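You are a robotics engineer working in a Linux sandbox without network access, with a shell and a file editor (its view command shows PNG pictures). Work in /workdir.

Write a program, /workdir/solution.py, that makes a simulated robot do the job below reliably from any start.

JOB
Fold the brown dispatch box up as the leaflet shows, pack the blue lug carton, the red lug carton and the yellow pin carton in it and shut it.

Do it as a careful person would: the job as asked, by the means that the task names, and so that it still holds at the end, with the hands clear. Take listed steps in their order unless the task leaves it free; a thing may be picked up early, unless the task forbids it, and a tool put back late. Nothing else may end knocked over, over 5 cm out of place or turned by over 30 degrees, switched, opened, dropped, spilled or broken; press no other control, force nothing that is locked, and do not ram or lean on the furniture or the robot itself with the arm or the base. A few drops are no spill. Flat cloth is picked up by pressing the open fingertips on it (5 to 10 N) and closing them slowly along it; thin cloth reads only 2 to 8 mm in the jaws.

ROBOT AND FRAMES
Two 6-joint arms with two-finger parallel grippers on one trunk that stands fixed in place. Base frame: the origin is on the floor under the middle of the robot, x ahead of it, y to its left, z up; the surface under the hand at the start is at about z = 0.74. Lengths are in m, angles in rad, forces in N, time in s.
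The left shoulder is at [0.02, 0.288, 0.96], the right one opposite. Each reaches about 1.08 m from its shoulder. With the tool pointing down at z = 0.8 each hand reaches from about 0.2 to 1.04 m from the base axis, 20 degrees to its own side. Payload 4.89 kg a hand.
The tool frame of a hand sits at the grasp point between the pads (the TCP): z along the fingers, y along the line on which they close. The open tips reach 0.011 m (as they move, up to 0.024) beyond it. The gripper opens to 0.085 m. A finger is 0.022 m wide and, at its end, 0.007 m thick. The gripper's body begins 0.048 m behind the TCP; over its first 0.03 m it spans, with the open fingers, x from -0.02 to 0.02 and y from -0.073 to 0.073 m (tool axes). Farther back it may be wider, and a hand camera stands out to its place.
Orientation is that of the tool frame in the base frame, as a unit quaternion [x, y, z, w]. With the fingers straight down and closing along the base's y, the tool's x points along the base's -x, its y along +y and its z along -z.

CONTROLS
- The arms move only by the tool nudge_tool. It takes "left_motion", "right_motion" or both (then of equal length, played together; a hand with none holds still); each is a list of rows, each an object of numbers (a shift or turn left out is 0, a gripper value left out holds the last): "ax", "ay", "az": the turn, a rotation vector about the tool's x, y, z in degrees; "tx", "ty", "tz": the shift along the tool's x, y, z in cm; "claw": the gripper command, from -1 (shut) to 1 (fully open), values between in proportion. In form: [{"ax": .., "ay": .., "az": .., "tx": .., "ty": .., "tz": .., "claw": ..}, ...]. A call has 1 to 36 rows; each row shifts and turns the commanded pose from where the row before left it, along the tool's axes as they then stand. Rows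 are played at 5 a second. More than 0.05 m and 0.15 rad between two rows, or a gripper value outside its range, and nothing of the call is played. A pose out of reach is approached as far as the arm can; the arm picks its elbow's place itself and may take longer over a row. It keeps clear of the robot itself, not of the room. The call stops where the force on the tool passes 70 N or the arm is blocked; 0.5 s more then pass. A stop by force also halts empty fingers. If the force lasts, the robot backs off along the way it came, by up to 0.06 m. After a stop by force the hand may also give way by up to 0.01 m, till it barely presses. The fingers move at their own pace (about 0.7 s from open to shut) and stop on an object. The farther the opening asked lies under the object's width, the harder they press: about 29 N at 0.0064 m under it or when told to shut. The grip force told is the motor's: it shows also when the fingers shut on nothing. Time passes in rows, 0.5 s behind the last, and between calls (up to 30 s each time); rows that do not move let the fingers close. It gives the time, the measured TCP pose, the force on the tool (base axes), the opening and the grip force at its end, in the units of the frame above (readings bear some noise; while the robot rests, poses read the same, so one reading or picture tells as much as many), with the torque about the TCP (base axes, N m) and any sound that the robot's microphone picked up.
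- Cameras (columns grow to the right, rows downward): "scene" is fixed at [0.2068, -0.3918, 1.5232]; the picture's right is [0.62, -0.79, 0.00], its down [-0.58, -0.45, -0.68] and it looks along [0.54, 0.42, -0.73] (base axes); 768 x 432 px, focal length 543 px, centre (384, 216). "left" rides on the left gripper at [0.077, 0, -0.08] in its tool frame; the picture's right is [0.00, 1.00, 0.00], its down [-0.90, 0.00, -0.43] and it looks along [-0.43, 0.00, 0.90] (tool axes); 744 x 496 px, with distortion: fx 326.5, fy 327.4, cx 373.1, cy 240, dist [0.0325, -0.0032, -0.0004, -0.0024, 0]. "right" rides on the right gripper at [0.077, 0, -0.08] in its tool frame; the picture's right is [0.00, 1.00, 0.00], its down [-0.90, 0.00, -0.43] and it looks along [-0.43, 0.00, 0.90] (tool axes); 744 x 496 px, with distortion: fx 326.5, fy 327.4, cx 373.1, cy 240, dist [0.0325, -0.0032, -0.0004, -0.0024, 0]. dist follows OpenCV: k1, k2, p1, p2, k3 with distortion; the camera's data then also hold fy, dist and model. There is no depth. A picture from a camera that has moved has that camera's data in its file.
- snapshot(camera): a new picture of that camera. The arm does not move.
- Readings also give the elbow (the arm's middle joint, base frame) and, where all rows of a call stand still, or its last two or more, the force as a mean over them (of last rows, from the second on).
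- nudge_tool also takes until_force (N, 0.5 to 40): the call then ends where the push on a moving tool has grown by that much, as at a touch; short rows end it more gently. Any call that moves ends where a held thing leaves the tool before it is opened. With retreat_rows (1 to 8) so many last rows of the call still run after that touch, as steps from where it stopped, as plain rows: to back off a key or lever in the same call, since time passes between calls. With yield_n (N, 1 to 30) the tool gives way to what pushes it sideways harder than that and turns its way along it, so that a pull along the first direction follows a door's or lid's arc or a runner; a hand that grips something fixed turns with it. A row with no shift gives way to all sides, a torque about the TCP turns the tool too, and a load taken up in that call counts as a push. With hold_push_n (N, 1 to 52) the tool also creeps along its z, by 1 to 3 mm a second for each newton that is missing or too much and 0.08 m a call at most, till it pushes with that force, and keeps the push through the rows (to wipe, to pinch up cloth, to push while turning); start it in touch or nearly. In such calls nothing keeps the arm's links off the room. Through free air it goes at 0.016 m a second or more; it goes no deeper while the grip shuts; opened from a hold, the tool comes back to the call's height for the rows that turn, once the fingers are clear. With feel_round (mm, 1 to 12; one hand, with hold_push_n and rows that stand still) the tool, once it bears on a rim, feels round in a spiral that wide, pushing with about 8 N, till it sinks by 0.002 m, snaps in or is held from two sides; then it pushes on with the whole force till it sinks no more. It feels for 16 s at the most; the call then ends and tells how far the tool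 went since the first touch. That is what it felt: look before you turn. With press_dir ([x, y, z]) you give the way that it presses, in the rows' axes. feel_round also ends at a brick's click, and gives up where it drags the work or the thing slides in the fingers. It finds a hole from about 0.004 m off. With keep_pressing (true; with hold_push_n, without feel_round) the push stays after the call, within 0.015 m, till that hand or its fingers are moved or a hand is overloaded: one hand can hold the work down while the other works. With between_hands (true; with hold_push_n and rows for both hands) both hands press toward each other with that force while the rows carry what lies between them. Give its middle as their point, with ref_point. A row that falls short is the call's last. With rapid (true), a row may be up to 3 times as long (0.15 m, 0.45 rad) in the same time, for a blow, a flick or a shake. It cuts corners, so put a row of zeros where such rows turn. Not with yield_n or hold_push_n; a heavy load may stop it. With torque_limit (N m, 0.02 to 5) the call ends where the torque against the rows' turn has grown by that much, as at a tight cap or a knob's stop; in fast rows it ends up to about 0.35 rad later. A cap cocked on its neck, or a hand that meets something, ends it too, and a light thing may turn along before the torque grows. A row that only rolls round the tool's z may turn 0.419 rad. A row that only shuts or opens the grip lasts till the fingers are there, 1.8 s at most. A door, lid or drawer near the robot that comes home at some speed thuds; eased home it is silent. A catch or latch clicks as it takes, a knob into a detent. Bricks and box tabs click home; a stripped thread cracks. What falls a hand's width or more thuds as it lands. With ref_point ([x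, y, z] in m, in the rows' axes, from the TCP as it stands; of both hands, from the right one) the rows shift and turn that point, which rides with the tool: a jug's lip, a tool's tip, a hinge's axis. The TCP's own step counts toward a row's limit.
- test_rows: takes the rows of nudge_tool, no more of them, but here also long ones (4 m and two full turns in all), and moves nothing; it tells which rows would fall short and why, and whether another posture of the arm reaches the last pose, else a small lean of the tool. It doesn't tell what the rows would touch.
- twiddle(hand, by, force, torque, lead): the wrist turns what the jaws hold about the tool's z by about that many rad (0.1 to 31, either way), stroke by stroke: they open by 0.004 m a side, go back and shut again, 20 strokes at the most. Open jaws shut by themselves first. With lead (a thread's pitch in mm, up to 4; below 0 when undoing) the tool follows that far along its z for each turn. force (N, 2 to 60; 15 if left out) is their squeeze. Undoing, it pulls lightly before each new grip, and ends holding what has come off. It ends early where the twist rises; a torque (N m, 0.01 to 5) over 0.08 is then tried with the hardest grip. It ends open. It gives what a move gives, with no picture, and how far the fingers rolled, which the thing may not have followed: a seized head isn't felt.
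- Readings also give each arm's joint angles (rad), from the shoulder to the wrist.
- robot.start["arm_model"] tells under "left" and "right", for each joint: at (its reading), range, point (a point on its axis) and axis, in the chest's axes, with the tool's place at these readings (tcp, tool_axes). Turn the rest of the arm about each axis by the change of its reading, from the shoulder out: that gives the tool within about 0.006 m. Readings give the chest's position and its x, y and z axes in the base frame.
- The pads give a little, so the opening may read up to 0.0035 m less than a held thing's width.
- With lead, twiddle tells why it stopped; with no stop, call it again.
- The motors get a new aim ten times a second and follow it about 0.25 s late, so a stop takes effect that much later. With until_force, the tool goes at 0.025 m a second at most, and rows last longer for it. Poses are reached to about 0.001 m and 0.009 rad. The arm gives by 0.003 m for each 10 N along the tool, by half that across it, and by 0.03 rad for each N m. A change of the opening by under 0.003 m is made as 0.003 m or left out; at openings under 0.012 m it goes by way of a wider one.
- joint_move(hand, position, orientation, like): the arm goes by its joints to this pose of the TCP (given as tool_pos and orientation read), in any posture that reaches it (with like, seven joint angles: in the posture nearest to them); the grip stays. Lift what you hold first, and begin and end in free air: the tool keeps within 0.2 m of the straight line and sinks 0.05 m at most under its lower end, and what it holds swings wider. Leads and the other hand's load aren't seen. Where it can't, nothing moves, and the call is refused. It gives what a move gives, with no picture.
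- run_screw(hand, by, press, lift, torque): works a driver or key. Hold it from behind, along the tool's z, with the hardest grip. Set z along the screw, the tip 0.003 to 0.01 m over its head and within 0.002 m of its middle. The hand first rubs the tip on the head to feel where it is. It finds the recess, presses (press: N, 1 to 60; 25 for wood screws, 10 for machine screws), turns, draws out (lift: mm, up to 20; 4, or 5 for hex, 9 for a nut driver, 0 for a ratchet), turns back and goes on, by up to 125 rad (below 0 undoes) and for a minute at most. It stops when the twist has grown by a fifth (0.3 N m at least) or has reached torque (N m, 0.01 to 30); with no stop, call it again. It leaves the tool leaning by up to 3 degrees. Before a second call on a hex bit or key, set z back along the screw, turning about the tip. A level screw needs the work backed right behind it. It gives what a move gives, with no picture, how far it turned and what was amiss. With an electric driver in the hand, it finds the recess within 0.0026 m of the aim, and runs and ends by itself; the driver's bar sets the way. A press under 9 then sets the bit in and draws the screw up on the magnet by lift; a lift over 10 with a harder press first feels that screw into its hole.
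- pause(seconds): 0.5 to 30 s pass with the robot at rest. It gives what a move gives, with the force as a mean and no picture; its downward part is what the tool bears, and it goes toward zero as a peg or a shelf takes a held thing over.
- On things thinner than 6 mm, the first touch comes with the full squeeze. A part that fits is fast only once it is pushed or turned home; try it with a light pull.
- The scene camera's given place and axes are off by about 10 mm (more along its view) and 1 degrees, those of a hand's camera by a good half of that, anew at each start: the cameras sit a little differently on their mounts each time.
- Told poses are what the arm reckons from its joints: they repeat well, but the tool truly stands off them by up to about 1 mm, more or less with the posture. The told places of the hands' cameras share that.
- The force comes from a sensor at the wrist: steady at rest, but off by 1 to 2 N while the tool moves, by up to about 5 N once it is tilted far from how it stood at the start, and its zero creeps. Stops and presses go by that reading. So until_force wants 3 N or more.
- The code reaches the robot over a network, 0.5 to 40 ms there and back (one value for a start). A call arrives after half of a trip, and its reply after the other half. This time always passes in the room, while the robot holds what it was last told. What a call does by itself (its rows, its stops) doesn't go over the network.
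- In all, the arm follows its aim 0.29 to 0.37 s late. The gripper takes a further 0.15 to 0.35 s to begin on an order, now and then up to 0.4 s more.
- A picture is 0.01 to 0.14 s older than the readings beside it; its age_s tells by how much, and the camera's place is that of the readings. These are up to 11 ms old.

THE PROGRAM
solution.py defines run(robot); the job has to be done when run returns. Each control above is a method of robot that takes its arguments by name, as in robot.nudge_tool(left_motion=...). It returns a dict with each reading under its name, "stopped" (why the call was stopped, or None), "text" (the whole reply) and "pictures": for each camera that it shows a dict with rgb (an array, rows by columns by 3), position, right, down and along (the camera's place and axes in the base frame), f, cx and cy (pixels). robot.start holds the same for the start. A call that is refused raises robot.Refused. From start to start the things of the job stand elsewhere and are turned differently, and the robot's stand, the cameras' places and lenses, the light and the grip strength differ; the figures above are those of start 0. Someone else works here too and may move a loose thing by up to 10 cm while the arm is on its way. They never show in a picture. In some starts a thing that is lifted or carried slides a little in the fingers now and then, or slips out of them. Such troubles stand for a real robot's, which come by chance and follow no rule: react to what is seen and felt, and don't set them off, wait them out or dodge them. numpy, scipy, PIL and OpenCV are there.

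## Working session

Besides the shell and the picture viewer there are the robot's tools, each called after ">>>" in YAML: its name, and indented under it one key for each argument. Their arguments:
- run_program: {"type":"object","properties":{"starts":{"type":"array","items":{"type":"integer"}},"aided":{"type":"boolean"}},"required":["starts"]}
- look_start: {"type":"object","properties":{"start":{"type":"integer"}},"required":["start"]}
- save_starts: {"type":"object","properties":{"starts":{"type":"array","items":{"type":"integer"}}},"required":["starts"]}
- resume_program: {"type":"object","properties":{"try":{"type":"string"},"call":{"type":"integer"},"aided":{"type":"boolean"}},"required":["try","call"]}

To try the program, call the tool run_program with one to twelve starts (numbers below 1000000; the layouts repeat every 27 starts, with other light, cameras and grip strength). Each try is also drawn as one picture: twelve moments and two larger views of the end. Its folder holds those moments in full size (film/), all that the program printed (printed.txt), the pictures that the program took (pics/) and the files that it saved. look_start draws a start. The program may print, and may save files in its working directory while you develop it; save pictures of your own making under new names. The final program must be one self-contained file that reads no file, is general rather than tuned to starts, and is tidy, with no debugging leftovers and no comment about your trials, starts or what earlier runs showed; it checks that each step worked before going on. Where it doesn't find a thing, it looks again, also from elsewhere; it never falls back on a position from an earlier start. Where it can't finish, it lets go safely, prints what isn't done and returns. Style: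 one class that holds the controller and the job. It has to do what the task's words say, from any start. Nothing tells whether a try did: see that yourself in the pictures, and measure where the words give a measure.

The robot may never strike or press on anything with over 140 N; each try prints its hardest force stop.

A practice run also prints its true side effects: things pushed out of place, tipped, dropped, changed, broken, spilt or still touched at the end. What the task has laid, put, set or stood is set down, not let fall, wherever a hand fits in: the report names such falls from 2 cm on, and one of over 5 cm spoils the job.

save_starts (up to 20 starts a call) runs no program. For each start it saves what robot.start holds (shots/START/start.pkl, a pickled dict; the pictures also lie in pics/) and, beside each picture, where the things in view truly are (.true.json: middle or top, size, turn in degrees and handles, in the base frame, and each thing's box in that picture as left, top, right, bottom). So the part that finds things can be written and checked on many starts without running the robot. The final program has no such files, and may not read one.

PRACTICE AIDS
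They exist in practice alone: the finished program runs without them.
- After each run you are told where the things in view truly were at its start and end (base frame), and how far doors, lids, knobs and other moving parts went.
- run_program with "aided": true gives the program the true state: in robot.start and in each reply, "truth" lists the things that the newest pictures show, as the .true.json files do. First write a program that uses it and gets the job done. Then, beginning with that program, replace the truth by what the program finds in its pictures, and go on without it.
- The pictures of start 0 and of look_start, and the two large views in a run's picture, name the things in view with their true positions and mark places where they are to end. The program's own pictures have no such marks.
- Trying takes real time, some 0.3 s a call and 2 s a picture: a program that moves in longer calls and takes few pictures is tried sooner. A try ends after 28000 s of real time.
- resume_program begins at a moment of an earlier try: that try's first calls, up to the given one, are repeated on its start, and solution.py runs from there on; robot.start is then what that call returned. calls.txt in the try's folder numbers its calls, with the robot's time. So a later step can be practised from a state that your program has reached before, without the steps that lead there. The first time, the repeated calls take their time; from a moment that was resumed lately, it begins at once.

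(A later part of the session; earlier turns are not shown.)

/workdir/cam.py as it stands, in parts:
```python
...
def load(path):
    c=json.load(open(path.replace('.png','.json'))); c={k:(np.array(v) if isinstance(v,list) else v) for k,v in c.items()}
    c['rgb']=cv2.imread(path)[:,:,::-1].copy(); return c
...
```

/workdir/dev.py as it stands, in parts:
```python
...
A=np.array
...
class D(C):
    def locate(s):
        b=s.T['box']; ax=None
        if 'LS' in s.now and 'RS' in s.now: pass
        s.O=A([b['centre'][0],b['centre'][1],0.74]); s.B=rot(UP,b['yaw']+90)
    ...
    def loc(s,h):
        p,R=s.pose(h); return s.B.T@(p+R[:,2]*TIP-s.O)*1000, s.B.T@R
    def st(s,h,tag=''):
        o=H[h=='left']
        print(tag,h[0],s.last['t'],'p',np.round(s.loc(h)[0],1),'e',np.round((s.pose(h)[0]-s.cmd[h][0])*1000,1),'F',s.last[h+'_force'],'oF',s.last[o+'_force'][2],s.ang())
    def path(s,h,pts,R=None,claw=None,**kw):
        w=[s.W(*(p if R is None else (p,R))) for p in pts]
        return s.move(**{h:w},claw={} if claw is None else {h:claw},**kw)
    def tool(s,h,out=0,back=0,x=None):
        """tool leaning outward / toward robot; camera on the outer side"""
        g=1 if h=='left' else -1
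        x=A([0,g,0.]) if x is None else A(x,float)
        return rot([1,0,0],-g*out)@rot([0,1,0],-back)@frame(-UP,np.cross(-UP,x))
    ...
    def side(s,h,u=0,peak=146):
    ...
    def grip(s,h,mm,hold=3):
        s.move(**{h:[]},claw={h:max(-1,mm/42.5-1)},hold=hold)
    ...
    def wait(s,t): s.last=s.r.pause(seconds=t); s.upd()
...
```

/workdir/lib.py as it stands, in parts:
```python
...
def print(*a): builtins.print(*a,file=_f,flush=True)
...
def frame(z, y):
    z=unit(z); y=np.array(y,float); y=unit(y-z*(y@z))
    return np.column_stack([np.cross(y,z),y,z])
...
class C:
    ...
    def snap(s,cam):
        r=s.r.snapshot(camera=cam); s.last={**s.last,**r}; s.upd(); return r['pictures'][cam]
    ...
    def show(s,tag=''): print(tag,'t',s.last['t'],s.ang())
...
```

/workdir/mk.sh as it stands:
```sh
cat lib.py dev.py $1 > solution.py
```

View /workdir/v/a.png

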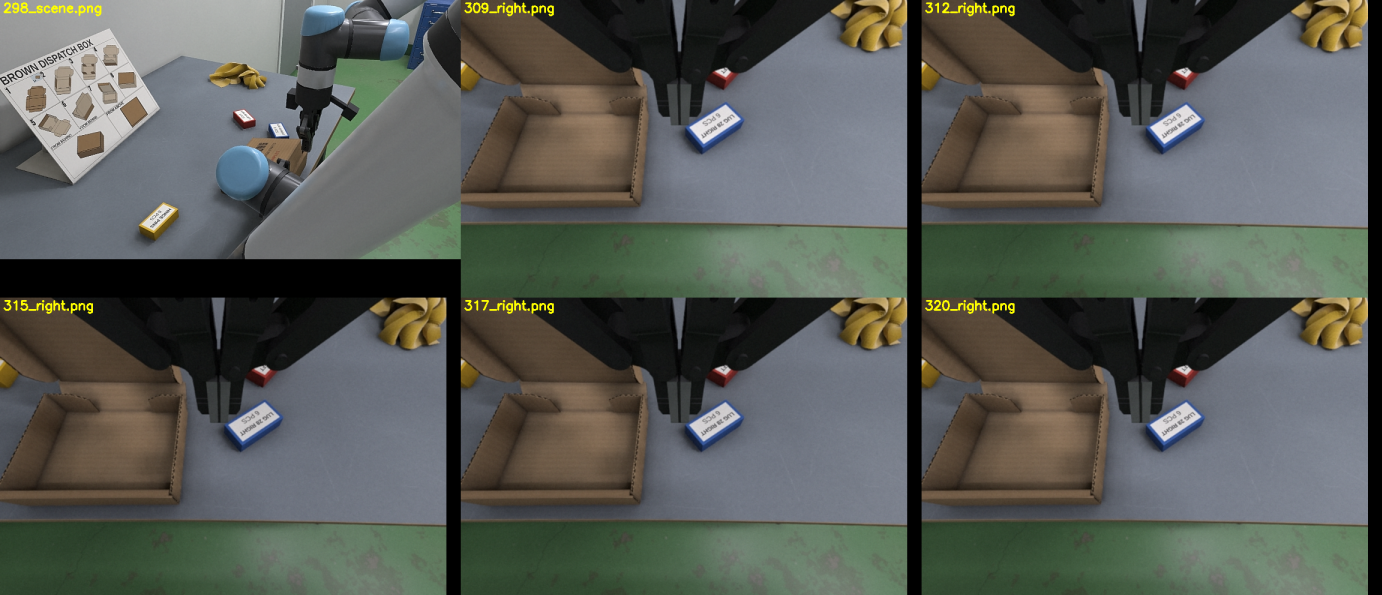

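```bash
cd /workdir; grep -n -B3 -A6 "528.0" runs/030_start3/calls.txt; cat > e10.py <<'F'
def run(robot):
    c=D(robot); c.snap('right'); c.locate(); c.show()
    l,r='left','right'; R=c.tool(r,x=[-1,0,0])
    def an(tag=''):
        c.snap(r); print(tag,c.last['t'],[(n,c.now[n]['now']) for n in ('BW','LID','FLAP','RW') if n in c.now])
    c.path(r,[(-82,-25,58),(-80,-25,90),(-45,-25,92)],R); an('over')
    for z in (75,65,55,50,46,43): c.path(r,[(-45,-25,z)],R,step=0.005); c.st(r,z)
    c.path(l,[(-90,100,80),(-100,200,130)],c.loc(l)[1]); an('holder off')
    c.path(r,[(-45,-25,130)],R); an('off')
    for t in (0.5,0.5,1,2,4,8,15,30,30): c.wait(t); an(t)
F
sh mk.sh e10.py
```

```text
248-248 524.9 s nudge_tool
249-249 526.0 s nudge_tool
250-250 527.0 s nudge_tool
251:251 528.0 s nudge_tool
252:252 528.0 s snapshot
253-253 530.1 s nudge_tool
254-254 530.1 s snapshot
255-255 532.0 s nudge_tool
256-256 537.5 s pause
257-257 539.6 s nudge_tool
258-258 540.6 s nudge_tool
```

>>> resume_program:
  try: "030_start3"
  call: 252
  aided: true

```text
start 3: the program ran to its end; ended at 638 s after 31 calls; force stops 3, the hardest at 78 N; side effects: none; picture: runs/031_start3/film.png
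truly, at the start (base frame, m): brown dispatch box middle [0.712, -0.073, 0.741], turned -90.0 degrees; blue lug carton middle [0.682, -0.273, 0.752], turned 37.0 degrees; brown dispatch box inside top [0.713, -0.073, 0.743], turned -90.0 degrees; red lug carton middle [0.811, -0.304, 0.752], turned 52.0 degrees; yellow pin carton middle [0.78, 0.176, 0.752], turned -3.0 degrees; brown dispatch box right front ear middle [0.613, -0.193, 0.741], turned to -0.0 degrees (shut 90.0, open 0.0); brown dispatch box right side middle [0.713, -0.193, 0.741], turned to 0.0 degrees (shut 90.0, open 0.0); brown dispatch box left front ear middle [0.612, 0.045, 0.741], turned to -0.0 degrees (shut 90.0, open 0.0); brown dispatch box right back ear middle [0.809, -0.192, 0.741], turned to 0.0 degrees (shut 90.0, open 0.0); brown dispatch box left side middle [0.711, 0.046, 0.741], turned to 0.0 degrees (shut 90.0, open 0.0); brown dispatch box front wall middle [0.615, -0.074, 0.741], turned to -0.0 degrees (shut 90.0, open 0.0); brown dispatch box wall top middle [0.589, -0.074, 0.741], turned to -0.0 degrees (shut 90.0, open 0.0); brown dispatch box inner wall middle [0.564, -0.075, 0.741], turned to -0.0 degrees (shut 90.0, open 0.0); brown dispatch box left back ear middle [0.807, 0.046, 0.741], turned to 0.0 degrees (shut 90.0, open 0.0); brown dispatch box right lid wing middle [0.904, -0.181, 0.741], turned to 0.0 degrees (shut 90.0, open 0.0); brown dispatch box back wall middle [0.808, -0.073, 0.741], turned to -0.0 degrees (shut 90.0, open 0.0)
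truly, at the end (base frame, m): brown dispatch box middle [0.638, -0.072, 0.742], turned -89.0 degrees; blue lug carton middle [0.682, -0.273, 0.752], turned 37.0 degrees; brown dispatch box inside top [0.64, -0.072, 0.743], turned -89.0 degrees; red lug carton middle [0.811, -0.304, 0.752], turned 52.0 degrees; yellow pin carton middle [0.78, 0.176, 0.752], turned -3.0 degrees; brown dispatch box lid flap middle [0.577, -0.072, 0.803], turned to 88.0 degrees (shut 90.0, open 0.0); brown dispatch box lid middle [0.649, -0.072, 0.804], turned to 79.9 degrees (shut 90.0, open 0.0); brown dispatch box wall top middle [0.567, -0.072, 0.786], turned to 95.1 degrees (shut 90.0, open 0.0); brown dispatch box inner wall middle [0.571, -0.072, 0.764], turned to 85.3 degrees (shut 90.0, open 0.0); brown dispatch box front wall middle [0.564, -0.072, 0.764], turned to 89.4 degrees (shut 90.0, open 0.0); brown dispatch box right lid wing middle [0.643, -0.164, 0.788], turned to 88.5 degrees (shut 90.0, open 0.0); brown dispatch box right side middle [0.639, -0.168, 0.764], turned to 90.8 degrees (shut 90.0, open 0.0); brown dispatch box left lid wing middle [0.641, 0.021, 0.788], turned to 89.3 degrees (shut 90.0, open 0.0); brown dispatch box back wall middle [0.714, -0.071, 0.764], turned to 85.6 degrees (shut 90.0, open 0.0); brown dispatch box right back ear middle [0.71, -0.142, 0.764], turned to 89.3 degrees (shut 90.0, open 0.0); brown dispatch box left side middle [0.638, 0.024, 0.764], turned to 91.2 degrees (shut 90.0, open 0.0)
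truly, parts that move: brown dispatch box right front ear turns from 90 (shut) to 0 (open) degrees: -0 at the start, -0 to -0 on the way, -0 at the end; brown dispatch box right side turns from 90 (shut) to 0 (open) degrees: 0 at the start, 0 to 90.8 on the way, 90.8 at the end; brown dispatch box left front ear turns from 90 (shut) to 0 (open) degrees: -0 at the start, -0 to -0 on the way, -0 at the end; brown dispatch box right back ear turns from 90 (shut) to 0 (open) degrees: 0 at the start, 0 to 90 on the way, 89.3 at the end; brown dispatch box left side turns from 90 (shut) to 0 (open) degrees: 0 at the start, 0 to 91.2 on the way, 91.2 at the end; brown dispatch box front wall turns from 90 (shut) to 0 (open) degrees: -0 at the start, -0 to 90.5 on the way, 89.4 at the end; brown dispatch box wall top turns from 90 (shut) to 0 (open) degrees: -0 at the start, -0 to 95.4 on the way, 95.1 at the end; brown dispatch box inner wall turns from 90 (shut) to 0 (open) degrees: -0 at the start, -0 to 91.3 on the way, 85.3 at the end
```

```bash
cd /workdir; ./lg2
```

```text
/workdir/runs/031_start3
 t 528.0 FLAP=90 LID=80 LW=90 RW=89 
over 530.6 [('BW', 85.6), ('LID', 79.6), ('FLAP', 88.1), ('RW', 88.6)]
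75 r 532.1 p [-44.6 -25.1  81.5] e [ 0.5 -0.1  6.5] F [-3.3, -2.3, 17.6] oF 11.6 BW=86 FLAP=88 LID=80 LW=90 RW=88 
65 r 533.1 p [-44.4 -25.2  81.1] e [ 0.8 -0.2 16.1] F [-9.3, -5.8, 37.9] oF 10.6 BW=85 FLAP=88 LID=80 LW=90 RW=88 
55 r 534.1 p [-44.3 -25.1  80.8] e [ 1.  -0.1 25.8] F [-13.5, -8.2, 60.5] oF 9.2 BW=85 FLAP=88 LID=80 LW=90 RW=88 
  >> ['stopped in row 1 (right hand): the force on the tool passed its limit at 72 N (the readings are from after the']
50 r 535.1 p [-42.8 -25.2  81.3] e [0. 0. 0.] F [-1.0, 0.3, 7.0] oF 4.7 BW=86 FLAP=88 LID=80 LW=90 RW=88 
  >> ['stopped in row 8 (right hand): the force on the tool passed its limit at 76 N (the readings are from after the']
46 r 537.2 p [-40.9 -25.2  80.8] e [0. 0. 0.] F [-0.2, 0.1, 7.3] oF 3.3 BW=86 FLAP=88 LID=80 LW=89 RW=88 
  >> ['stopped in row 8 (right hand): the force on the tool passed its limit at 78 N (the readings are from after the']
43 r 539.2 p [-39.4 -25.4  80.7] e [0. 0. 0.] F [-0.5, -0.8, 7.0] oF 3.9 BW=86 FLAP=88 LID=80 LW=89 RW=88 
holder off 541.1 [('BW', 85.6), ('LID', 80.0), ('FLAP', 88.0), ('RW', 88.5)]
off 542.1 [('BW', 85.6), ('LID', 79.9), ('FLAP', 88.0), ('RW', 88.5)]
0.5 543.2 [('BW', 85.6), ('LID', 79.9), ('FLAP', 88.0), ('RW', 88.5)]
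0.5 544.3 [('BW', 85.6), ('LID', 79.9), ('FLAP', 88.0), ('RW', 88.5)]
1 545.9 [('BW', 85.6), ('LID', 79.9), ('FLAP', 88.0), ('RW', 88.5)]
2 548.5 [('BW', 85.6), ('LID', 79.9), ('FLAP', 88.0), ('RW', 88.5)]
4 553.0 [('BW', 85.6), ('LID', 79.9), ('FLAP', 88.0), ('RW', 88.5)]
8 561.6 [('BW', 85.6), ('LID', 79.9), ('FLAP', 88.0), ('RW', 88.5)]
15 577.2 [('BW', 85.6), ('LID', 79.9), ('FLAP', 88.0), ('RW', 88.5)]
30 607.8 [('BW', 85.6), ('LID', 79.9), ('FLAP', 88.0), ('RW', 88.5)]
30 638.3 [('BW', 85.6), ('LID', 79.9), ('FLAP', 88.0), ('RW', 88.5)]
```

```bash
cd /workdir; grep -n "520.2" runs/030_start3/calls.txt; cat > e10.py <<'F'
def run(robot):
    c=D(robot); c.snap('right'); c.locate(); c.show()
    l,r='left','right'; R=c.tool(r,x=[-1,0,0]); h=r; s=c; v=-25
    def an(tag=''):
        c.snap(r); print(tag,c.last['t'],[(n,c.now[n]['now']) for n in ('BW','LID','FLAP','RW') if n in c.now])
    E=lambda a:A([cos(rad(a)),0,sin(rad(a))]); X=A([11,0,0.])
    Fl=lambda b,phi,d,hu:A([hu,v,46.5])+136.5*E(180-b)+d*E(180-b+phi)+1.5*E(90-b+phi)-X
    for b,phi,d,hu in ((26,50,10,74),(27,50,25,74),(27,65,25,76),(27,80,25,78),(25,102,25,79),(21,102,25,79),(17,102,25,79),(13,102,25,79)):
        s.path(h,[Fl(b,phi,d,hu)],R,step=0.006); s.st(h,(b,phi,d))
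    p=Fl(13,102,25,79)
    s.path(h,[p+[-14,0,2],p+[-14,0,40],(-45,-25,92)],R,step=0.01); an('let go')
    for z in (80,74,68,62,56,50,46,43):
        c.path(r,[(-45,-25,z)],R,step=0.005); c.st(r,z)
        if c.last['right_force'][2]>15: break
    c.path(l,[(-90,100,80),(-100,200,130)],c.loc(l)[1]); an('holder off')
    c.path(r,[(-45,-25,130)],R); an('off')
    for t in (0.5,0.5,1,2,4,8,15,30,30): c.wait(t); an(t)
F
sh mk.sh e10.py
```

```text
243:243 520.2 s nudge_tool
```

>>> resume_program:
  try: "030_start3"
  call: 243
  aided: true

```text
start 3: the program ran to its end; ended at 639 s after 41 calls; force stops 0; side effects: none; picture: runs/032_start3/film.png
truly, at the start (base frame, m): brown dispatch box middle [0.712, -0.073, 0.741], turned -90.0 degrees; blue lug carton middle [0.682, -0.273, 0.752], turned 37.0 degrees; brown dispatch box inside top [0.713, -0.073, 0.743], turned -90.0 degrees; red lug carton middle [0.811, -0.304, 0.752], turned 52.0 degrees; yellow pin carton middle [0.78, 0.176, 0.752], turned -3.0 degrees; brown dispatch box right front ear middle [0.613, -0.193, 0.741], turned to -0.0 degrees (shut 90.0, open 0.0); brown dispatch box right side middle [0.713, -0.193, 0.741], turned to 0.0 degrees (shut 90.0, open 0.0); brown dispatch box left front ear middle [0.612, 0.045, 0.741], turned to -0.0 degrees (shut 90.0, open 0.0); brown dispatch box right back ear middle [0.809, -0.192, 0.741], turned to 0.0 degrees (shut 90.0, open 0.0); brown dispatch box left side middle [0.711, 0.046, 0.741], turned to 0.0 degrees (shut 90.0, open 0.0); brown dispatch box front wall middle [0.615, -0.074, 0.741], turned to -0.0 degrees (shut 90.0, open 0.0); brown dispatch box wall top middle [0.589, -0.074, 0.741], turned to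 -0.0 degrees (shut 90.0, open 0.0); brown dispatch box inner wall middle [0.564, -0.075, 0.741], turned to -0.0 degrees (shut 90.0, open 0.0); brown dispatch box left back ear middle [0.807, 0.046, 0.741], turned to 0.0 degrees (shut 90.0, open 0.0); brown dispatch box right lid wing middle [0.904, -0.181, 0.741], turned to 0.0 degrees (shut 90.0, open 0.0); brown dispatch box back wall middle [0.808, -0.073, 0.741], turned to -0.0 degrees (shut 90.0, open 0.0)
truly, at the end (base frame, m): brown dispatch box middle [0.64, -0.07, 0.741], turned -88.0 degrees; blue lug carton middle [0.682, -0.273, 0.752], turned 37.0 degrees; brown dispatch box inside top [0.642, -0.07, 0.743], turned -88.0 degrees; red lug carton middle [0.811, -0.304, 0.752], turned 52.0 degrees; yellow pin carton middle [0.78, 0.176, 0.752], turned -3.0 degrees; brown dispatch box wall top middle [0.569, -0.072, 0.787], turned to 88.8 degrees (shut 90.0, open 0.0); brown dispatch box lid middle [0.648, -0.07, 0.783], turned to 95.2 degrees (shut 90.0, open 0.0); brown dispatch box inner wall middle [0.573, -0.072, 0.765], turned to 91.0 degrees (shut 90.0, open 0.0); brown dispatch box front wall middle [0.566, -0.072, 0.764], turned to 89.4 degrees (shut 90.0, open 0.0); brown dispatch box lid flap middle [0.578, -0.072, 0.762], turned to 83.5 degrees (shut 90.0, open 0.0); brown dispatch box right lid wing middle [0.648, -0.162, 0.766], turned to 88.2 degrees (shut 90.0, open 0.0); brown dispatch box right side middle [0.644, -0.166, 0.764], turned to 90.8 degrees (shut 90.0, open 0.0); brown dispatch box left lid wing middle [0.643, 0.022, 0.766], turned to 89.6 degrees (shut 90.0, open 0.0); brown dispatch box back wall middle [0.716, -0.068, 0.764], turned to 87.4 degrees (shut 90.0, open 0.0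); brown dispatch box right back ear middle [0.714, -0.139, 0.764], turned to 89.4 degrees (shut 90.0, open 0.0); brown dispatch box left side middle [0.637, 0.026, 0.764], turned to 91.2 degrees (shut 90.0, open 0.0)
truly, parts that move: brown dispatch box right front ear turns from 90 (shut) to 0 (open) degrees: -0 at the start, -0 to -0 on the way, -0 at the end; brown dispatch box right side turns from 90 (shut) to 0 (open) degrees: 0 at the start, 0 to 90.8 on the way, 90.8 at the end; brown dispatch box left front ear turns from 90 (shut) to 0 (open) degrees: -0 at the start, -0 to -0 on the way, -0 at the end; brown dispatch box right back ear turns from 90 (shut) to 0 (open) degrees: 0 at the start, 0 to 90 on the way, 89.4 at the end; brown dispatch box left side turns from 90 (shut) to 0 (open) degrees: 0 at the start, 0 to 91.2 on the way, 91.2 at the end; brown dispatch box front wall turns from 90 (shut) to 0 (open) degrees: -0 at the start, -0 to 90.5 on the way, 89.4 at the end; brown dispatch box wall top turns from 90 (shut) to 0 (open) degrees: -0 at the start, -0 to 88.8 on the way, 88.8 at the end; brown dispatch box inner wall turns from 90 (shut) to 0 (open) degrees: -0 at the start, -0 to 91.3 on the way, 91 at the end
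```

```bash
cd /workdir; ./lg2
```

```text
/workdir/runs/032_start3
 t 520.2 BW=90 FLAP=49 LID=64 LW=91 RW=90 
(26, 50, 10) r 521.2 p [-70.  -25.3 104.3] e [-0.6 -0.3  0.7] F [0.8, -0.1, 1.0] oF 13.0 BW=90 FLAP=49 LID=64 LW=91 RW=90 
(27, 50, 25) r 522.5 p [-82.5 -25.3 100.3] e [-0.3 -0.3  0.2] F [0.1, 0.1, 1.0] oF 13.2 BW=90 FLAP=49 LID=63 LW=91 RW=90 
(27, 65, 25) r 523.5 p [-78.  -24.9  94.6] e [-0.8  0.1  0.3] F [0.0, -0.9, 1.8] oF 13.4 BW=86 FLAP=59 LID=69 LW=91 RW=90 
(27, 80, 25) r 524.5 p [-72.3 -24.7  89.6] e [-1.3  0.3  0.2] F [-2.6, 0.2, 2.4] oF 12.7 BW=84 FLAP=74 LID=70 LW=91 RW=90 
(25, 102, 25) r 525.8 p [-64.7 -24.9  80.2] e [-1.8  0.1  0. ] F [-5.6, 0.1, 2.8] oF 12.6 BW=84 FLAP=100 LID=72 LW=91 RW=89 
(21, 102, 25) r 526.8 p [-66.5 -24.8  71.9] e [-1.6  0.2  0.9] F [-3.9, 0.7, 3.4] oF 12.9 BW=85 FLAP=101 LID=75 LW=90 RW=89 
(17, 102, 25) r 527.8 p [-67.9 -25.   62.4] e [-1.6  0.   0.8] F [-3.8, -0.2, 2.8] oF 12.8 BW=85 FLAP=102 LID=78 LW=90 RW=89 
(13, 102, 25) r 528.9 p [-67.7 -24.7  52.7] e [-0.7  0.3  0.5] F [-3.7, -0.1, 2.3] oF 13.0 BW=86 FLAP=97 LID=82 LW=90 RW=88 
let go 531.5 [('BW', 85.9), ('LID', 81.6), ('FLAP', 91.2), ('RW', 88.4)]
80 r 532.8 p [-45.2 -25.   79.6] e [-0.2  0.  -0.4] F [0.7, 0.0, 1.0] oF 13.0 BW=86 FLAP=91 LID=82 LW=90 RW=88 
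74 r 533.8 p [-45.9 -24.9  74.3] e [-0.9  0.1  0.3] F [-1.1, -0.6, 2.8] oF 13.0 BW=86 FLAP=91 LID=83 LW=90 RW=88 
68 r 534.8 p [-45.5 -24.5  68.6] e [-0.5  0.5  0.6] F [-0.1, -0.4, 2.9] oF 12.9 BW=86 FLAP=91 LID=85 LW=90 RW=88 
62 r 535.9 p [-45.6 -25.   61.8] e [-0.6  0.  -0.2] F [-0.5, 0.1, 2.4] oF 13.5 BW=87 FLAP=90 LID=88 LW=90 RW=88 
56 r 536.9 p [-45.8 -25.1  57. ] e [-0.8 -0.1  1. ] F [0.3, 0.2, 2.2] oF 13.1 BW=87 FLAP=89 LID=89 LW=90 RW=88 
50 r 537.9 p [-45.3 -24.7  50.4] e [-0.3  0.3  0.4] F [0.9, -0.5, 0.8] oF 13.0 BW=87 FLAP=87 LID=92 LW=90 RW=88 
46 r 538.8 p [-45.8 -24.6  46.4] e [-0.8  0.4  0.4] F [0.7, -0.1, 1.9] oF 13.0 BW=87 FLAP=86 LID=94 LW=90 RW=88 
43 r 539.6 p [-45.9 -24.7  43.4] e [-0.9  0.3  0.4] F [0.4, 0.0, 1.7] oF 12.9 BW=87 FLAP=84 LID=95 LW=90 RW=88 
holder off 541.4 [('BW', 87.4), ('LID', 95.2), ('FLAP', 83.5), ('RW', 88.2)]
off 542.7 [('BW', 87.4), ('LID', 95.2), ('FLAP', 83.5), ('RW', 88.2)]
0.5 543.8 [('BW', 87.4), ('LID', 95.2), ('FLAP', 83.5), ('RW', 88.2)]
0.5 544.9 [('BW', 87.4), ('LID', 95.2), ('FLAP', 83.5), ('RW', 88.2)]
1 546.4 [('BW', 87.4), ('LID', 95.2), ('FLAP', 83.5), ('RW', 88.2)]
2 549.0 [('BW', 87.4), ('LID', 95.2), ('FLAP', 83.5), ('RW', 88.2)]
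4 553.6 [('BW', 87.4), ('LID', 95.2), ('FLAP', 83.5), ('RW', 88.2)]
8 562.1 [('BW', 87.4), ('LID', 95.2), ('FLAP', 83.5), ('RW', 88.2)]
15 577.7 [('BW', 87.4), ('LID', 95.2), ('FLAP', 83.5), ('RW', 88.2)]
30 608.3 [('BW', 87.4), ('LID', 95.2), ('FLAP', 83.5), ('RW', 88.2)]
30 638.9 [('BW', 87.4), ('LID', 95.2), ('FLAP', 83.5), ('RW', 88.2)]
```

```bash
cd /workdir; python3 - <<'F'
import pickle,json,numpy as np
for k in range(27):
    s=pickle.load(open(f'shots/{k}/start.pkl','rb'))
    T={}
    for cam in ('scene','left','right'):
        for t in json.load(open(f'shots/{k}/pics/000_{cam}.true.json'))['things']: T[t['name']]=t
    b=T.get('brown dispatch box')
    g=lambda n:(T[n]['centre'][:2],T[n]['yaw']) if n in T else None
    print(k,b['centre'],b['size'],b['yaw']+90,g('blue lug carton'),g('red lug carton'),g('yellow pin carton'),np.round(s['left_tool_pos'],2),np.round(s['right_tool_pos'],2))
print(s.keys()); print(s['arm_model']['left'] if 0 else '')
F
cat > e10.py <<'F'
def run(robot):
    c=D(robot); c.snap('right'); c.snap('left'); c.locate(); c.show()
    h='right'; g=-1
    c.side(h,peak=166)
    def an(tag): 
        c.snap(h); print(tag,c.last['t'],c.now['RS']['now'] if 'RS' in c.now else None)
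    an('rest')
    def P(sig,r):
        er=A([0,g*cos(rad(sig)),sin(rad(sig))]); return (A([0,g*96.5,1.5])+r*er,frame(-er,[0,1,0]))
    for sig,t in ((90,0.5),(90,4),(90,12),(80,0.5),(80,4),(80,12),(80,30)):
        c.path(h,[P(sig,70),P(sig,22)],claw=40/42.5-1); c.grip(h,0,hold=1); c.wait(t); an(('held',sig,t)); c.grip(h,40); an('rest')
F
sh mk.sh e10.py
```

```text
0 [0.72, -0.027, 0.741] [0.193, 0.148, 0.003] -18.0 ([0.646, -0.319], 148.0) ([0.858, -0.268], -14.0) ([0.73, 0.197], -134.0) [0.54 0.13 1.08] [ 0.63 -0.42  0.98]
1 [0.725, -0.069, 0.741] [0.193, 0.148, 0.003] 16.0 ([0.577, -0.289], 155.0) ([0.778, -0.288], 99.0) ([0.742, 0.158], 79.0) [0.66 0.16 0.99] [ 0.68 -0.34  1.04]
2 [0.68, 0.066, 0.741] [0.193, 0.148, 0.003] -12.0 ([0.622, -0.148], 125.0) ([0.804, -0.178], 1.0) ([0.645, 0.343], -70.0) [0.57 0.31 1.05] [ 0.52 -0.21  1.06]
3 [0.712, -0.073, 0.741] [0.193, 0.148, 0.003] 0.0 ([0.682, -0.273], 37.0) ([0.811, -0.304], 52.0) ([0.78, 0.176], -3.0) [0.58 0.19 1.08] [ 0.64 -0.35  1.04]
4 [0.668, -0.035, 0.741] [0.193, 0.148, 0.003] 8.0 ([0.599, -0.239], 111.0) ([0.758, -0.25], -122.0) ([0.716, 0.2], 45.0) [0.66 0.24 0.97] [ 0.54 -0.25  1.  ]
5 [0.649, -0.052, 0.741] [0.193, 0.148, 0.003] -5.0 ([0.533, -0.279], 167.0) ([0.667, -0.264], -144.0) ([0.598, 0.191], -114.0) [0.6  0.17 1.  ] [ 0.53 -0.3   1.05]
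6 [0.727, 0.025, 0.741] [0.193, 0.148, 0.003] -27.0 ([0.638, -0.224], 92.0) ([0.75, -0.213], -98.0) ([0.668, 0.282], 39.0) [0.57 0.25 1.08] [ 0.66 -0.27  1.  ]
7 [0.663, -0.129, 0.741] [0.193, 0.148, 0.003] 23.0 ([0.53, -0.324], 166.0) ([0.736, -0.36], 46.0) ([0.647, 0.107], -139.0) [0.55 0.11 1.02] [ 0.52 -0.34  0.98]
8 [0.65, -0.023, 0.741] [0.193, 0.148, 0.003] -9.0 ([0.608, -0.232], -145.0) ([0.729, -0.243], 49.0) ([0.679, 0.216], 59.0) [0.63 0.25 1.02] [ 0.57 -0.26  1.  ]
9 [0.74, 0.019, 0.741] [0.193, 0.148, 0.003] 29.0 ([0.59, -0.27], 71.0) ([0.757, -0.265], -25.0) ([0.688, 0.198], 129.0) [0.53 0.19 0.99] [ 0.56 -0.27  0.99]
10 [0.732, 0.013, 0.741] [0.193, 0.148, 0.003] 15.0 ([0.753, -0.189], -100.0) ([0.909, -0.132], 166.0) ([0.807, 0.341], -91.0) [0.63 0.25 1.06] [ 0.69 -0.3   1.  ]
11 [0.734, -0.119, 0.741] [0.193, 0.148, 0.003] -5.0 ([0.631, -0.334], -30.0) ([0.814, -0.353], 86.0) ([0.708, 0.099], -107.0) [0.61 0.16 1.04] [ 0.63 -0.51  1.05]
12 [0.716, -0.06, 0.741] [0.193, 0.148, 0.003] -19.0 ([0.666, -0.285], -84.0) ([0.792, -0.266], -125.0) ([0.748, 0.173], -173.0) [0.64 0.14 1.06] [ 0.67 -0.32  0.99]
13 [0.701, -0.025, 0.741] [0.193, 0.148, 0.003] 18.0 ([0.617, -0.23], 170.0) ([0.741, -0.245], 170.0) ([0.724, 0.219], -70.0) [0.57 0.24 1.04] [ 0.6  -0.35  1.02]
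14 [0.729, -0.062, 0.741] [0.193, 0.148, 0.003] -17.0 ([0.657, -0.319], -108.0) ([0.756, -0.277], -27.0) ([0.738, 0.175], 104.0) [0.64 0.24 1.06] [ 0.68 -0.34  1.05]
15 [0.676, -0.015, 0.741] [0.193, 0.148, 0.003] 32.0 ([0.532, -0.217], 118.0) ([0.725, -0.209], -53.0) ([0.619, 0.287], 22.0) [0.53 0.19 1.08] [ 0.71 -0.36  0.98]
16 [0.608, -0.165, 0.741] [0.193, 0.148, 0.003] -13.0 ([0.531, -0.339], 47.0) ([0.692, -0.371], 157.0) ([0.615, 0.099], -106.0) [0.56 0.02 1.03] [ 0.57 -0.48  1.  ]
17 [0.726, -0.161, 0.741] [0.193, 0.148, 0.003] 17.0 ([0.724, -0.358], 174.0) ([0.901, -0.386], -145.0) ([0.796, 0.116], -114.0) [0.55 0.09 1.  ] [ 0.53 -0.43  1.  ]
18 [0.748, 0.022, 0.741] [0.193, 0.148, 0.003] -8.0 ([0.645, -0.195], 22.0) ([0.76, -0.198], -145.0) ([0.688, 0.261], 33.0) [0.58 0.28 0.99] [ 0.52 -0.2   1.08]
19 [0.737, -0.081, 0.741] [0.193, 0.148, 0.003] 14.0 ([0.654, -0.303], -103.0) ([0.791, -0.337], 34.0) ([0.727, 0.188], -169.0) [0.55 0.09 1.03] [ 0.62 -0.45  1.04]
20 [0.575, -0.178, 0.741] [0.193, 0.148, 0.003] -4.0 ([0.574, -0.388], 43.0) ([0.687, -0.363], -51.0) ([0.652, 0.124], -89.0) [0.55 0.09 0.99] [ 0.49 -0.5   0.99]
21 [0.689, -0.096, 0.741] [0.193, 0.148, 0.003] 10.0 ([0.673, -0.304], -78.0) ([0.81, -0.314], -5.0) ([0.729, 0.148], -52.0) [0.6  0.08 1.05] [ 0.48 -0.38  1.01]
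22 [0.625, 0.046, 0.741] [0.193, 0.148, 0.003] -5.0 ([0.547, -0.19], -56.0) ([0.75, -0.186], -67.0) ([0.666, 0.271], 117.0) [0.6  0.23 1.03] [ 0.71 -0.31  0.99]
23 [0.732, -0.11, 0.741] [0.193, 0.148, 0.003] 24.0 ([0.571, -0.307], 161.0) ([0.731, -0.314], 29.0) ([0.711, 0.165], 98.0) [0.6  0.19 1.04] [ 0.58 -0.34  1.08]
24 [0.635, 0.052, 0.741] [0.193, 0.148, 0.003] 24.0 ([0.597, -0.159], 97.0) ([0.774, -0.143], 24.0) ([0.75, 0.336], -47.0) [0.57 0.21 1.04] [ 0.6  -0.19  1.04]
25 [0.728, -0.129, 0.741] [0.193, 0.148, 0.003] 18.0 ([0.642, -0.324], 98.0) ([0.818, -0.335], -56.0) ([0.739, 0.097], -13.0) [0.69 0.18 1.01] [ 0.66 -0.45  1.06]
26 [0.595, -0.051, 0.741] [0.193, 0.148, 0.003] 16.0 ([0.563, -0.274], -105.0) ([0.666, -0.33], 33.0) ([0.636, 0.196], -54.0) [0.59 0.14 0.99] [ 0.64 -0.32  1.02]
dict_keys(['stopped', 'text', 't', 'left_tool_pos', 'left_orientation', 'left_force', 'left_moment', 'left_opening', 'left_grip_force', 'left_joint angles', 'left_elbow', 'right_tool_pos', 'right_orientation', 'right_force', 'right_moment', 'right_opening', 'right_grip_force', 'right_joint angles', 'right_elbow', 'chest position', 'chest axes', 'pictures', 'arm_model'])
```

>>> run_program:
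  starts: [0,1,5]
  aided: true

```text
start 0: the program ran to its end; ended at 141 s after 54 calls; force stops 0; side effects: dispatch is still touched; picture: runs/033_start0/film.png
truly, at the start (base frame, m): brown dispatch box middle [0.72, -0.027, 0.741], turned -108.0 degrees; blue lug carton middle [0.646, -0.319, 0.752], turned 148.0 degrees; brown dispatch box inside top [0.722, -0.028, 0.743], turned -108.0 degrees; red lug carton middle [0.858, -0.268, 0.752], turned -14.0 degrees; yellow pin carton middle [0.73, 0.197, 0.752], turned -134.0 degrees; brown dispatch box inner wall middle [0.58, 0.02, 0.741], turned to 0.0 degrees (shut 90.0, open 0.0); brown dispatch box left front ear middle [0.664, 0.117, 0.741], turned to -0.0 degrees (shut 90.0, open 0.0); brown dispatch box wall top middle [0.604, 0.012, 0.741], turned to -0.0 degrees (shut 90.0, open 0.0); brown dispatch box right side middle [0.683, -0.14, 0.741], turned to 0.0 degrees (shut 90.0, open 0.0); brown dispatch box front wall middle [0.629, 0.003, 0.741], turned to -0.0 degrees (shut 90.0, open 0.0); brown dispatch box right back ear middle [0.774, -0.171, 0.741], turned to 0.0 degrees (shut 90.0, open 0.0); brown dispatch box right front ear middle [0.588, -0.109, 0.741], turned to -0.0 degrees (shut 90.0, open 0.0); brown dispatch box left side middle [0.758, 0.086, 0.741], turned to 0.0 degrees (shut 90.0, open 0.0); brown dispatch box right lid wing middle [0.867, -0.191, 0.741], turned to 0.0 degrees (shut 90.0, open 0.0)
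truly, at the end (base frame, m): brown dispatch box middle [0.724, -0.028, 0.741], turned -108.0 degrees; blue lug carton middle [0.646, -0.319, 0.752], turned 148.0 degrees; brown dispatch box inside top [0.725, -0.029, 0.743], turned -108.0 degrees; red lug carton middle [0.858, -0.268, 0.752], turned -14.0 degrees; yellow pin carton middle [0.73, 0.197, 0.752], turned -134.0 degrees; brown dispatch box right side middle [0.693, -0.123, 0.764], turned to 82.1 degrees (shut 90.0, open 0.0); brown dispatch box left side middle [0.76, 0.085, 0.742], turned to 0.3 degrees (shut 90.0, open 0.0); brown dispatch box right front ear middle [0.599, -0.11, 0.761], turned to -36.1 degrees (shut 90.0, open 0.0); brown dispatch box right back ear middle [0.773, -0.166, 0.761], turned to -40.7 degrees (shut 90.0, open 0.0); brown dispatch box front wall middle [0.632, 0.002, 0.742], turned to 0.0 degrees (shut 90.0, open 0.0); brown dispatch box back wall middle [0.816, -0.058, 0.742], turned to 0.0 degrees (shut 90.0, open 0.0); brown dispatch box left back ear middle [0.852, 0.055, 0.742], turned to 0.1 degrees (shut 90.0, open 0.0); brown dispatch box left front ear middle [0.666, 0.116, 0.742], turned to 0.0 degrees (shut 90.0, open 0.0); brown dispatch box wall top middle [0.607, 0.01, 0.742], turned to -0.0 degrees (shut 90.0, open 0.0); brown dispatch box inner wall middle [0.583, 0.017, 0.742], turned to -0.0 degrees (shut 90.0, open 0.0); brown dispatch box lid middle [0.903, -0.086, 0.742], turned to -0.0 degrees (shut 90.0, open 0.0)
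truly, parts that move: brown dispatch box inner wall turns from 90 (shut) to 0 (open) degrees: 0 at the start, 0 to 0 on the way, -0 at the end; brown dispatch box left front ear turns from 90 (shut) to 0 (open) degrees: -0 at the start, -0 to -0 on the way, 0 at the end; brown dispatch box wall top turns from 90 (shut) to 0 (open) degrees: -0 at the start, -0 to -0 on the way, -0 at the end; brown dispatch box right side turns from 90 (shut) to 0 (open) degrees: 0 at the start, 0 to 158.6 on the way, 82.1 at the end; brown dispatch box front wall turns from 90 (shut) to 0 (open) degrees: -0 at the start, -0 to -0 on the way, 0 at the end; brown dispatch box right back ear turns from 90 (shut) to 0 (open) degrees: 0 at the start, -72 to 0 on the way, -40.7 at the end; brown dispatch box right front ear turns from 90 (shut) to 0 (open) degrees: -0 at the start, -72 to -0 on the way, -36.1 at the end; brown dispatch box left side turns from 90 (shut) to 0 (open) degrees: 0 at the start, 0 to 0.3 on the way, 0.3 at the end

start 1: the program ran to its end; ended at 140 s after 54 calls; force stops 0; side effects: dispatch is still touched; picture: runs/033_start1/film.png
truly, at the start (base frame, m): brown dispatch box middle [0.725, -0.069, 0.741], turned -74.0 degrees; blue lug carton middle [0.577, -0.289, 0.752], turned 155.0 degrees; brown dispatch box inside top [0.726, -0.068, 0.743], turned -74.0 degrees; red lug carton middle [0.778, -0.288, 0.752], turned 99.0 degrees; yellow pin carton middle [0.742, 0.158, 0.752], turned 79.0 degrees; brown dispatch box left side middle [0.692, 0.046, 0.741], turned to 0.0 degrees (shut 90.0, open 0.0); brown dispatch box left back ear middle [0.784, 0.072, 0.741], turned to 0.0 degrees (shut 90.0, open 0.0); brown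 dispatch box left front ear middle [0.596, 0.018, 0.741], turned to -0.0 degrees (shut 90.0, open 0.0); brown dispatch box right front ear middle [0.662, -0.21, 0.741], turned to -0.0 degrees (shut 90.0, open 0.0); brown dispatch box left lid wing middle [0.878, 0.089, 0.741], turned to 0.0 degrees (shut 90.0, open 0.0); brown dispatch box right side middle [0.757, -0.183, 0.741], turned to 0.0 degrees (shut 90.0, open 0.0); brown dispatch box back wall middle [0.818, -0.042, 0.741], turned to -0.0 degrees (shut 90.0, open 0.0); brown dispatch box front wall middle [0.631, -0.095, 0.741], turned to -0.0 degrees (shut 90.0, open 0.0); brown dispatch box wall top middle [0.607, -0.102, 0.741], turned to -0.0 degrees (shut 90.0, open 0.0); brown dispatch box inner wall middle [0.582, -0.109, 0.741], turned to 0.0 degrees (shut 90.0, open 0.0); brown dispatch box lid middle [0.906, -0.017, 0.741], turned to 0.0 degrees (shut 90.0, open 0.0)
truly, at the end (base frame, m): brown dispatch box middle [0.727, -0.069, 0.741], turned -74.0 degrees; blue lug carton middle [0.577, -0.289, 0.752], turned 155.0 degrees; brown dispatch box inside top [0.729, -0.069, 0.743], turned -74.0 degrees; red lug carton middle [0.778, -0.288, 0.752], turned 99.0 degrees; yellow pin carton middle [0.742, 0.158, 0.752], turned 79.0 degrees; brown dispatch box right side middle [0.755, -0.165, 0.764], turned to 82.2 degrees (shut 90.0, open 0.0); brown dispatch box left side middle [0.694, 0.045, 0.742], turned to 0.1 degrees (shut 90.0, open 0.0); brown dispatch box right back ear middle [0.846, -0.155, 0.761], turned to -40.5 degrees (shut 90.0, open 0.0); brown dispatch box right front ear middle [0.67, -0.208, 0.761], turned to -37.7 degrees (shut 90.0, open 0.0); brown dispatch box back wall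 middle [0.82, -0.042, 0.741], turned to 0.0 degrees (shut 90.0, open 0.0); brown dispatch box front wall middle [0.634, -0.096, 0.742], turned to 0.0 degrees (shut 90.0, open 0.0); brown dispatch box left back ear middle [0.786, 0.072, 0.742], turned to 0.0 degrees (shut 90.0, open 0.0); brown dispatch box left front ear middle [0.598, 0.017, 0.742], turned to -0.0 degrees (shut 90.0, open 0.0); brown dispatch box wall top middle [0.609, -0.104, 0.742], turned to -0.0 degrees (shut 90.0, open 0.0); brown dispatch box inner wall middle [0.585, -0.111, 0.742], turned to -0.0 degrees (shut 90.0, open 0.0); brown dispatch box lid middle [0.908, -0.017, 0.742], turned to -0.0 degrees (shut 90.0, open 0.0)
truly, parts that move: brown dispatch box left side turns from 90 (shut) to 0 (open) degrees: 0 at the start, 0 to 0.1 on the way, 0.1 at the end; brown dispatch box left back ear turns from 90 (shut) to 0 (open) degrees: 0 at the start, 0 to 0 on the way, 0 at the end; brown dispatch box left front ear turns from 90 (shut) to 0 (open) degrees: -0 at the start, -0 to -0 on the way, -0 at the end; brown dispatch box right front ear turns from 90 (shut) to 0 (open) degrees: -0 at the start, -71.8 to -0 on the way, -37.7 at the end; brown dispatch box left lid wing turns from 90 (shut) to 0 (open) degrees: 0 at the start, 0 to 0 on the way, 0 at the end; brown dispatch box right side turns from 90 (shut) to 0 (open) degrees: 0 at the start, 0 to 158.5 on the way, 82.2 at the end; brown dispatch box back wall turns from 90 (shut) to 0 (open) degrees: -0 at the start, -0 to -0 on the way, 0 at the end; brown dispatch box front wall turns from 90 (shut) to 0 (open) degrees: -0 at the start, -0 to -0 on the way, 0 at the end

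start 5: the program ran to its end; ended at 138 s after 54 calls; force stops 0; side effects: dispatch is still touched; picture: runs/033_start5/film.png
truly, at the start (base frame, m): brown dispatch box middle [0.649, -0.052, 0.741], turned -95.0 degrees; blue lug carton middle [0.533, -0.279, 0.752], turned 167.0 degrees; brown dispatch box inside top [0.65, -0.052, 0.743], turned -95.0 degrees; red lug carton middle [0.667, -0.264, 0.752], turned -144.0 degrees; yellow pin carton middle [0.598, 0.191, 0.752], turned -114.0 degrees; brown dispatch box left front ear middle [0.561, 0.076, 0.741], turned to -0.0 degrees (shut 90.0, open 0.0); brown dispatch box left side middle [0.66, 0.066, 0.741], turned to 0.0 degrees (shut 90.0, open 0.0); brown dispatch box left back ear middle [0.756, 0.057, 0.741], turned to 0.0 degrees (shut 90.0, open 0.0); brown dispatch box front wall middle [0.552, -0.043, 0.741], turned to -0.0 degrees (shut 90.0, open 0.0); brown dispatch box right front ear middle [0.539, -0.161, 0.741], turned to -0.0 degrees (shut 90.0, open 0.0); brown dispatch box wall top middle [0.527, -0.041, 0.741], turned to -0.0 degrees (shut 90.0, open 0.0); brown dispatch box inner wall middle [0.501, -0.038, 0.741], turned to 0.0 degrees (shut 90.0, open 0.0); brown dispatch box right side middle [0.637, -0.171, 0.741], turned to 0.0 degrees (shut 90.0, open 0.0); brown dispatch box back wall middle [0.745, -0.061, 0.741], turned to -0.0 degrees (shut 90.0, open 0.0); brown dispatch box left lid wing middle [0.849, 0.038, 0.741], turned to 0.0 degrees (shut 90.0, open 0.0); brown dispatch box right back ear middle [0.733, -0.18, 0.741], turned to 0.0 degrees (shut 90.0, open 0.0)
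truly, at the end (base frame, m): brown dispatch box middle [0.652, -0.053, 0.741], turned -95.0 degrees; blue lug carton middle [0.533, -0.279, 0.752], turned 167.0 degrees; brown dispatch box inside top [0.654, -0.053, 0.743], turned -95.0 degrees; red lug carton middle [0.667, -0.264, 0.752], turned -144.0 degrees; yellow pin carton middle [0.598, 0.191, 0.752], turned -114.0 degrees; brown dispatch box right side middle [0.643, -0.152, 0.764], turned to 82.4 degrees (shut 90.0, open 0.0); brown dispatch box left side middle [0.662, 0.065, 0.742], turned to 0.1 degrees (shut 90.0, open 0.0); brown dispatch box right front ear middle [0.549, -0.162, 0.761], turned to -38.6 degrees (shut 90.0, open 0.0); brown dispatch box right back ear middle [0.731, -0.177, 0.761], turned to -41.8 degrees (shut 90.0, open 0.0); brown dispatch box front wall middle [0.556, -0.045, 0.742], turned to 0.0 degrees (shut 90.0, open 0.0); brown dispatch box back wall middle [0.748, -0.062, 0.742], turned to 0.0 degrees (shut 90.0, open 0.0); brown dispatch box left back ear middle [0.758, 0.057, 0.742], turned to 0.0 degrees (shut 90.0, open 0.0); brown dispatch box left front ear middle [0.564, 0.074, 0.742], turned to -0.0 degrees (shut 90.0, open 0.0); brown dispatch box wall top middle [0.53, -0.043, 0.742], turned to -0.0 degrees (shut 90.0, open 0.0); brown dispatch box inner wall middle [0.505, -0.04, 0.742], turned to -0.0 degrees (shut 90.0, open 0.0); brown dispatch box lid middle [0.84, -0.07, 0.742], turned to -0.0 degrees (shut 90.0, open 0.0)
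truly, parts that move: brown dispatch box left front ear turns from 90 (shut) to 0 (open) degrees: -0 at the start, -0 to -0 on the way, -0 at the end; brown dispatch box left side turns from 90 (shut) to 0 (open) degrees: 0 at the start, 0 to 0.1 on the way, 0.1 at the end; brown dispatch box left back ear turns from 90 (shut) to 0 (open) degrees: 0 at the start, 0 to 0 on the way, 0 at the end; brown dispatch box front wall turns from 90 (shut) to 0 (open) degrees: -0 at the start, -0 to -0 on the way, 0 at the end; brown dispatch box right front ear turns from 90 (shut) to 0 (open) degrees: -0 at the start, -73.6 to -0 on the way, -38.6 at the end; brown dispatch box wall top turns from 90 (shut) to 0 (open) degrees: -0 at the start, -0 to -0 on the way, -0 at the end; brown dispatch box inner wall turns from 90 (shut) to 0 (open) degrees: 0 at the start, 0 to 0 on the way, -0 at the end; brown dispatch box right side turns from 90 (shut) to 0 (open) degrees: 0 at the start, 0 to 159.1 on the way, 82.4 at the end
```

```bash
cd /workdir; for d in $(ls -d runs/* | tail -3); do echo $d; sed 's/box\[.*//' $d/log.txt | cut -c1-170; done
```

```text
runs/033_start0
 t 0.0  
hold l 9.4 p [ 0.1 40.1  5.1] e [ 0.1  0.1 16.3] F [-10.6, 3.8, 35.0] oF 0.7  
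pre r 11.5 p [  -0.9 -152.6    0.6] e [-3.5 -7.8  1.6] F [-11.2, -24.2, 7.1] oF 33.9  
45 r 12.8 p [  -0.6 -139.8   30.1] e [-2.5 -5.9  4.6] F [-9.3, -19.6, 11.8] oF 32.6 RS=41 
free r 14.9 p [   0.  -157.3    1.1] e [0.1 0.2 0.1] F [0.7, 0.1, 0.1] oF 34.0 RS=15 
peak r 19.6 p [ -0.  -76.3  19. ] e [-1.1 -3.   7.3] F [-7.2, -12.2, 16.6] oF 32.8 RBE=-41 RFE=-41 RS=151 
dwelt r 32.1 p [  0.4 -74.2  15.3] e [-0.1 -1.1  3.6] F [-2.4, -6.3, 8.3] oF 32.7 RBE=-72 RFE=-72 RS=159 
rest r 35.7 p [  -0.5 -134.5   89.6] e [-0.4  0.7 -0.4] F [0.8, 0.2, -0.9] oF 33.3 RBE=-41 RFE=-41 RS=95 
rest 35.7 94.6
('held', 90, 0.5) 42.3 89.5
rest 44.1 89.4
('held', 90, 4) 51.8 89.3
rest 54.5 89.4
('held', 90, 12) 69.9 89.4
rest 71.6 89.4
('held', 80, 0.5) 75.5 80.9
rest 78.3 82.6
('held', 80, 4) 85.7 80.7
rest 88.2 82.5
('held', 80, 12) 103.7 81.3
rest 105.5 82.2
('held', 80, 30) 139.0 81.4
rest 140.8 82.1
runs/033_start1
 t 0.0  
hold l 9.5 p [ 0.3 39.8  5.3] e [ 0.3 -0.1 16.5] F [-8.8, 3.5, 32.3] oF 0.8  
pre r 11.6 p [  -0.1 -152.    -0.3] e [ 2.  -7.8  0.7] F [3.6, -19.5, 1.1] oF 32.2  
45 r 12.8 p [   0.1 -140.8   30.2] e [ 2.1 -7.2  4.7] F [2.9, -16.7, 8.6] oF 34.1 RS=42 
free r 14.9 p [   0.5 -157.9    1. ] e [ 0.5 -0.3  0. ] F [-0.1, 0.2, 0.6] oF 34.1 RS=16 
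peak r 19.6 p [  0.7 -77.5  19.7] e [ 1.8 -4.1  8. ] F [-3.2, -11.9, 19.2] oF 33.3 RBE=-36 RFE=-36 RS=150 
dwelt r 32.1 p [  1.2 -74.9  15. ] e [ 1.6 -1.6  3.3] F [-0.7, -5.3, 9.3] oF 33.3 RBE=-72 RFE=-72 RS=158 
rest r 35.8 p [   0.3 -134.6   89.5] e [ 0.1  0.4 -0.5] F [0.5, -0.3, -0.2] oF 33.5 RBE=-41 RFE=-40 RS=95 
rest 35.8 94.6
('held', 90, 0.5) 42.2 90.1
rest 44.1 90.1
('held', 90, 4) 51.6 90.2
rest 53.5 90.4
('held', 90, 12) 69.1 90.6
rest 71.0 90.6
('held', 80, 0.5) 75.2 82.3
rest 77.1 82.6
('held', 80, 4) 84.8 82.1
rest 86.7 82.5
('held', 80, 12) 102.2 82.2
rest 104.1 82.3
('held', 80, 30) 137.6 82.1
rest 139.6 82.2
runs/033_start5
 t 0.0  
hold l 9.7 p [-0.7 40.6  5.4] e [-0.6  0.6 16.6] F [-9.8, 0.8, 35.4] oF 0.3  
pre r 11.7 p [  -0.3 -152.6    0.9] e [-1.  -8.4  1.9] F [-1.7, -24.5, 3.5] oF 35.5  
45 r 12.9 p [   0.  -140.4   31.9] e [-0.6 -7.   6.4] F [-3.5, -21.7, 13.8] oF 34.8 RS=44 
free r 15.0 p [   0.1 -157.2    1.8] e [0.1 0.4 0.8] F [-0.5, 0.2, 0.7] oF 35.5 RS=17 
peak r 19.6 p [  0.4 -76.6  19. ] e [ 0.1 -3.4  7.3] F [-6.8, -12.0, 16.8] oF 35.2 RBE=-48 RFE=-48 RS=153 
dwelt r 32.1 p [  0.7 -75.   15.5] e [ 0.5 -1.9  3.8] F [-0.7, -7.0, 9.1] oF 35.4 RBE=-74 RFE=-74 RS=159 
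rest r 35.8 p [   0.3 -134.6   90.6] e [0.4 0.5 0.6] F [0.0, 0.2, 0.1] oF 35.2 RBE=-42 RFE=-42 RS=95 
rest 35.8 94.9
('held', 90, 0.5) 42.0 90.7
rest 43.9 90.4
('held', 90, 4) 51.3 90.4
rest 53.1 90.4
('held', 90, 12) 68.5 90.5
rest 70.3 90.1
('held', 80, 0.5) 74.2 81.8
rest 76.5 82.8
('held', 80, 4) 83.8 82.2
rest 85.7 82.7
('held', 80, 12) 101.1 82.1
rest 102.9 82.5
('held', 80, 30) 136.3 82.2
rest 138.1 82.4
```

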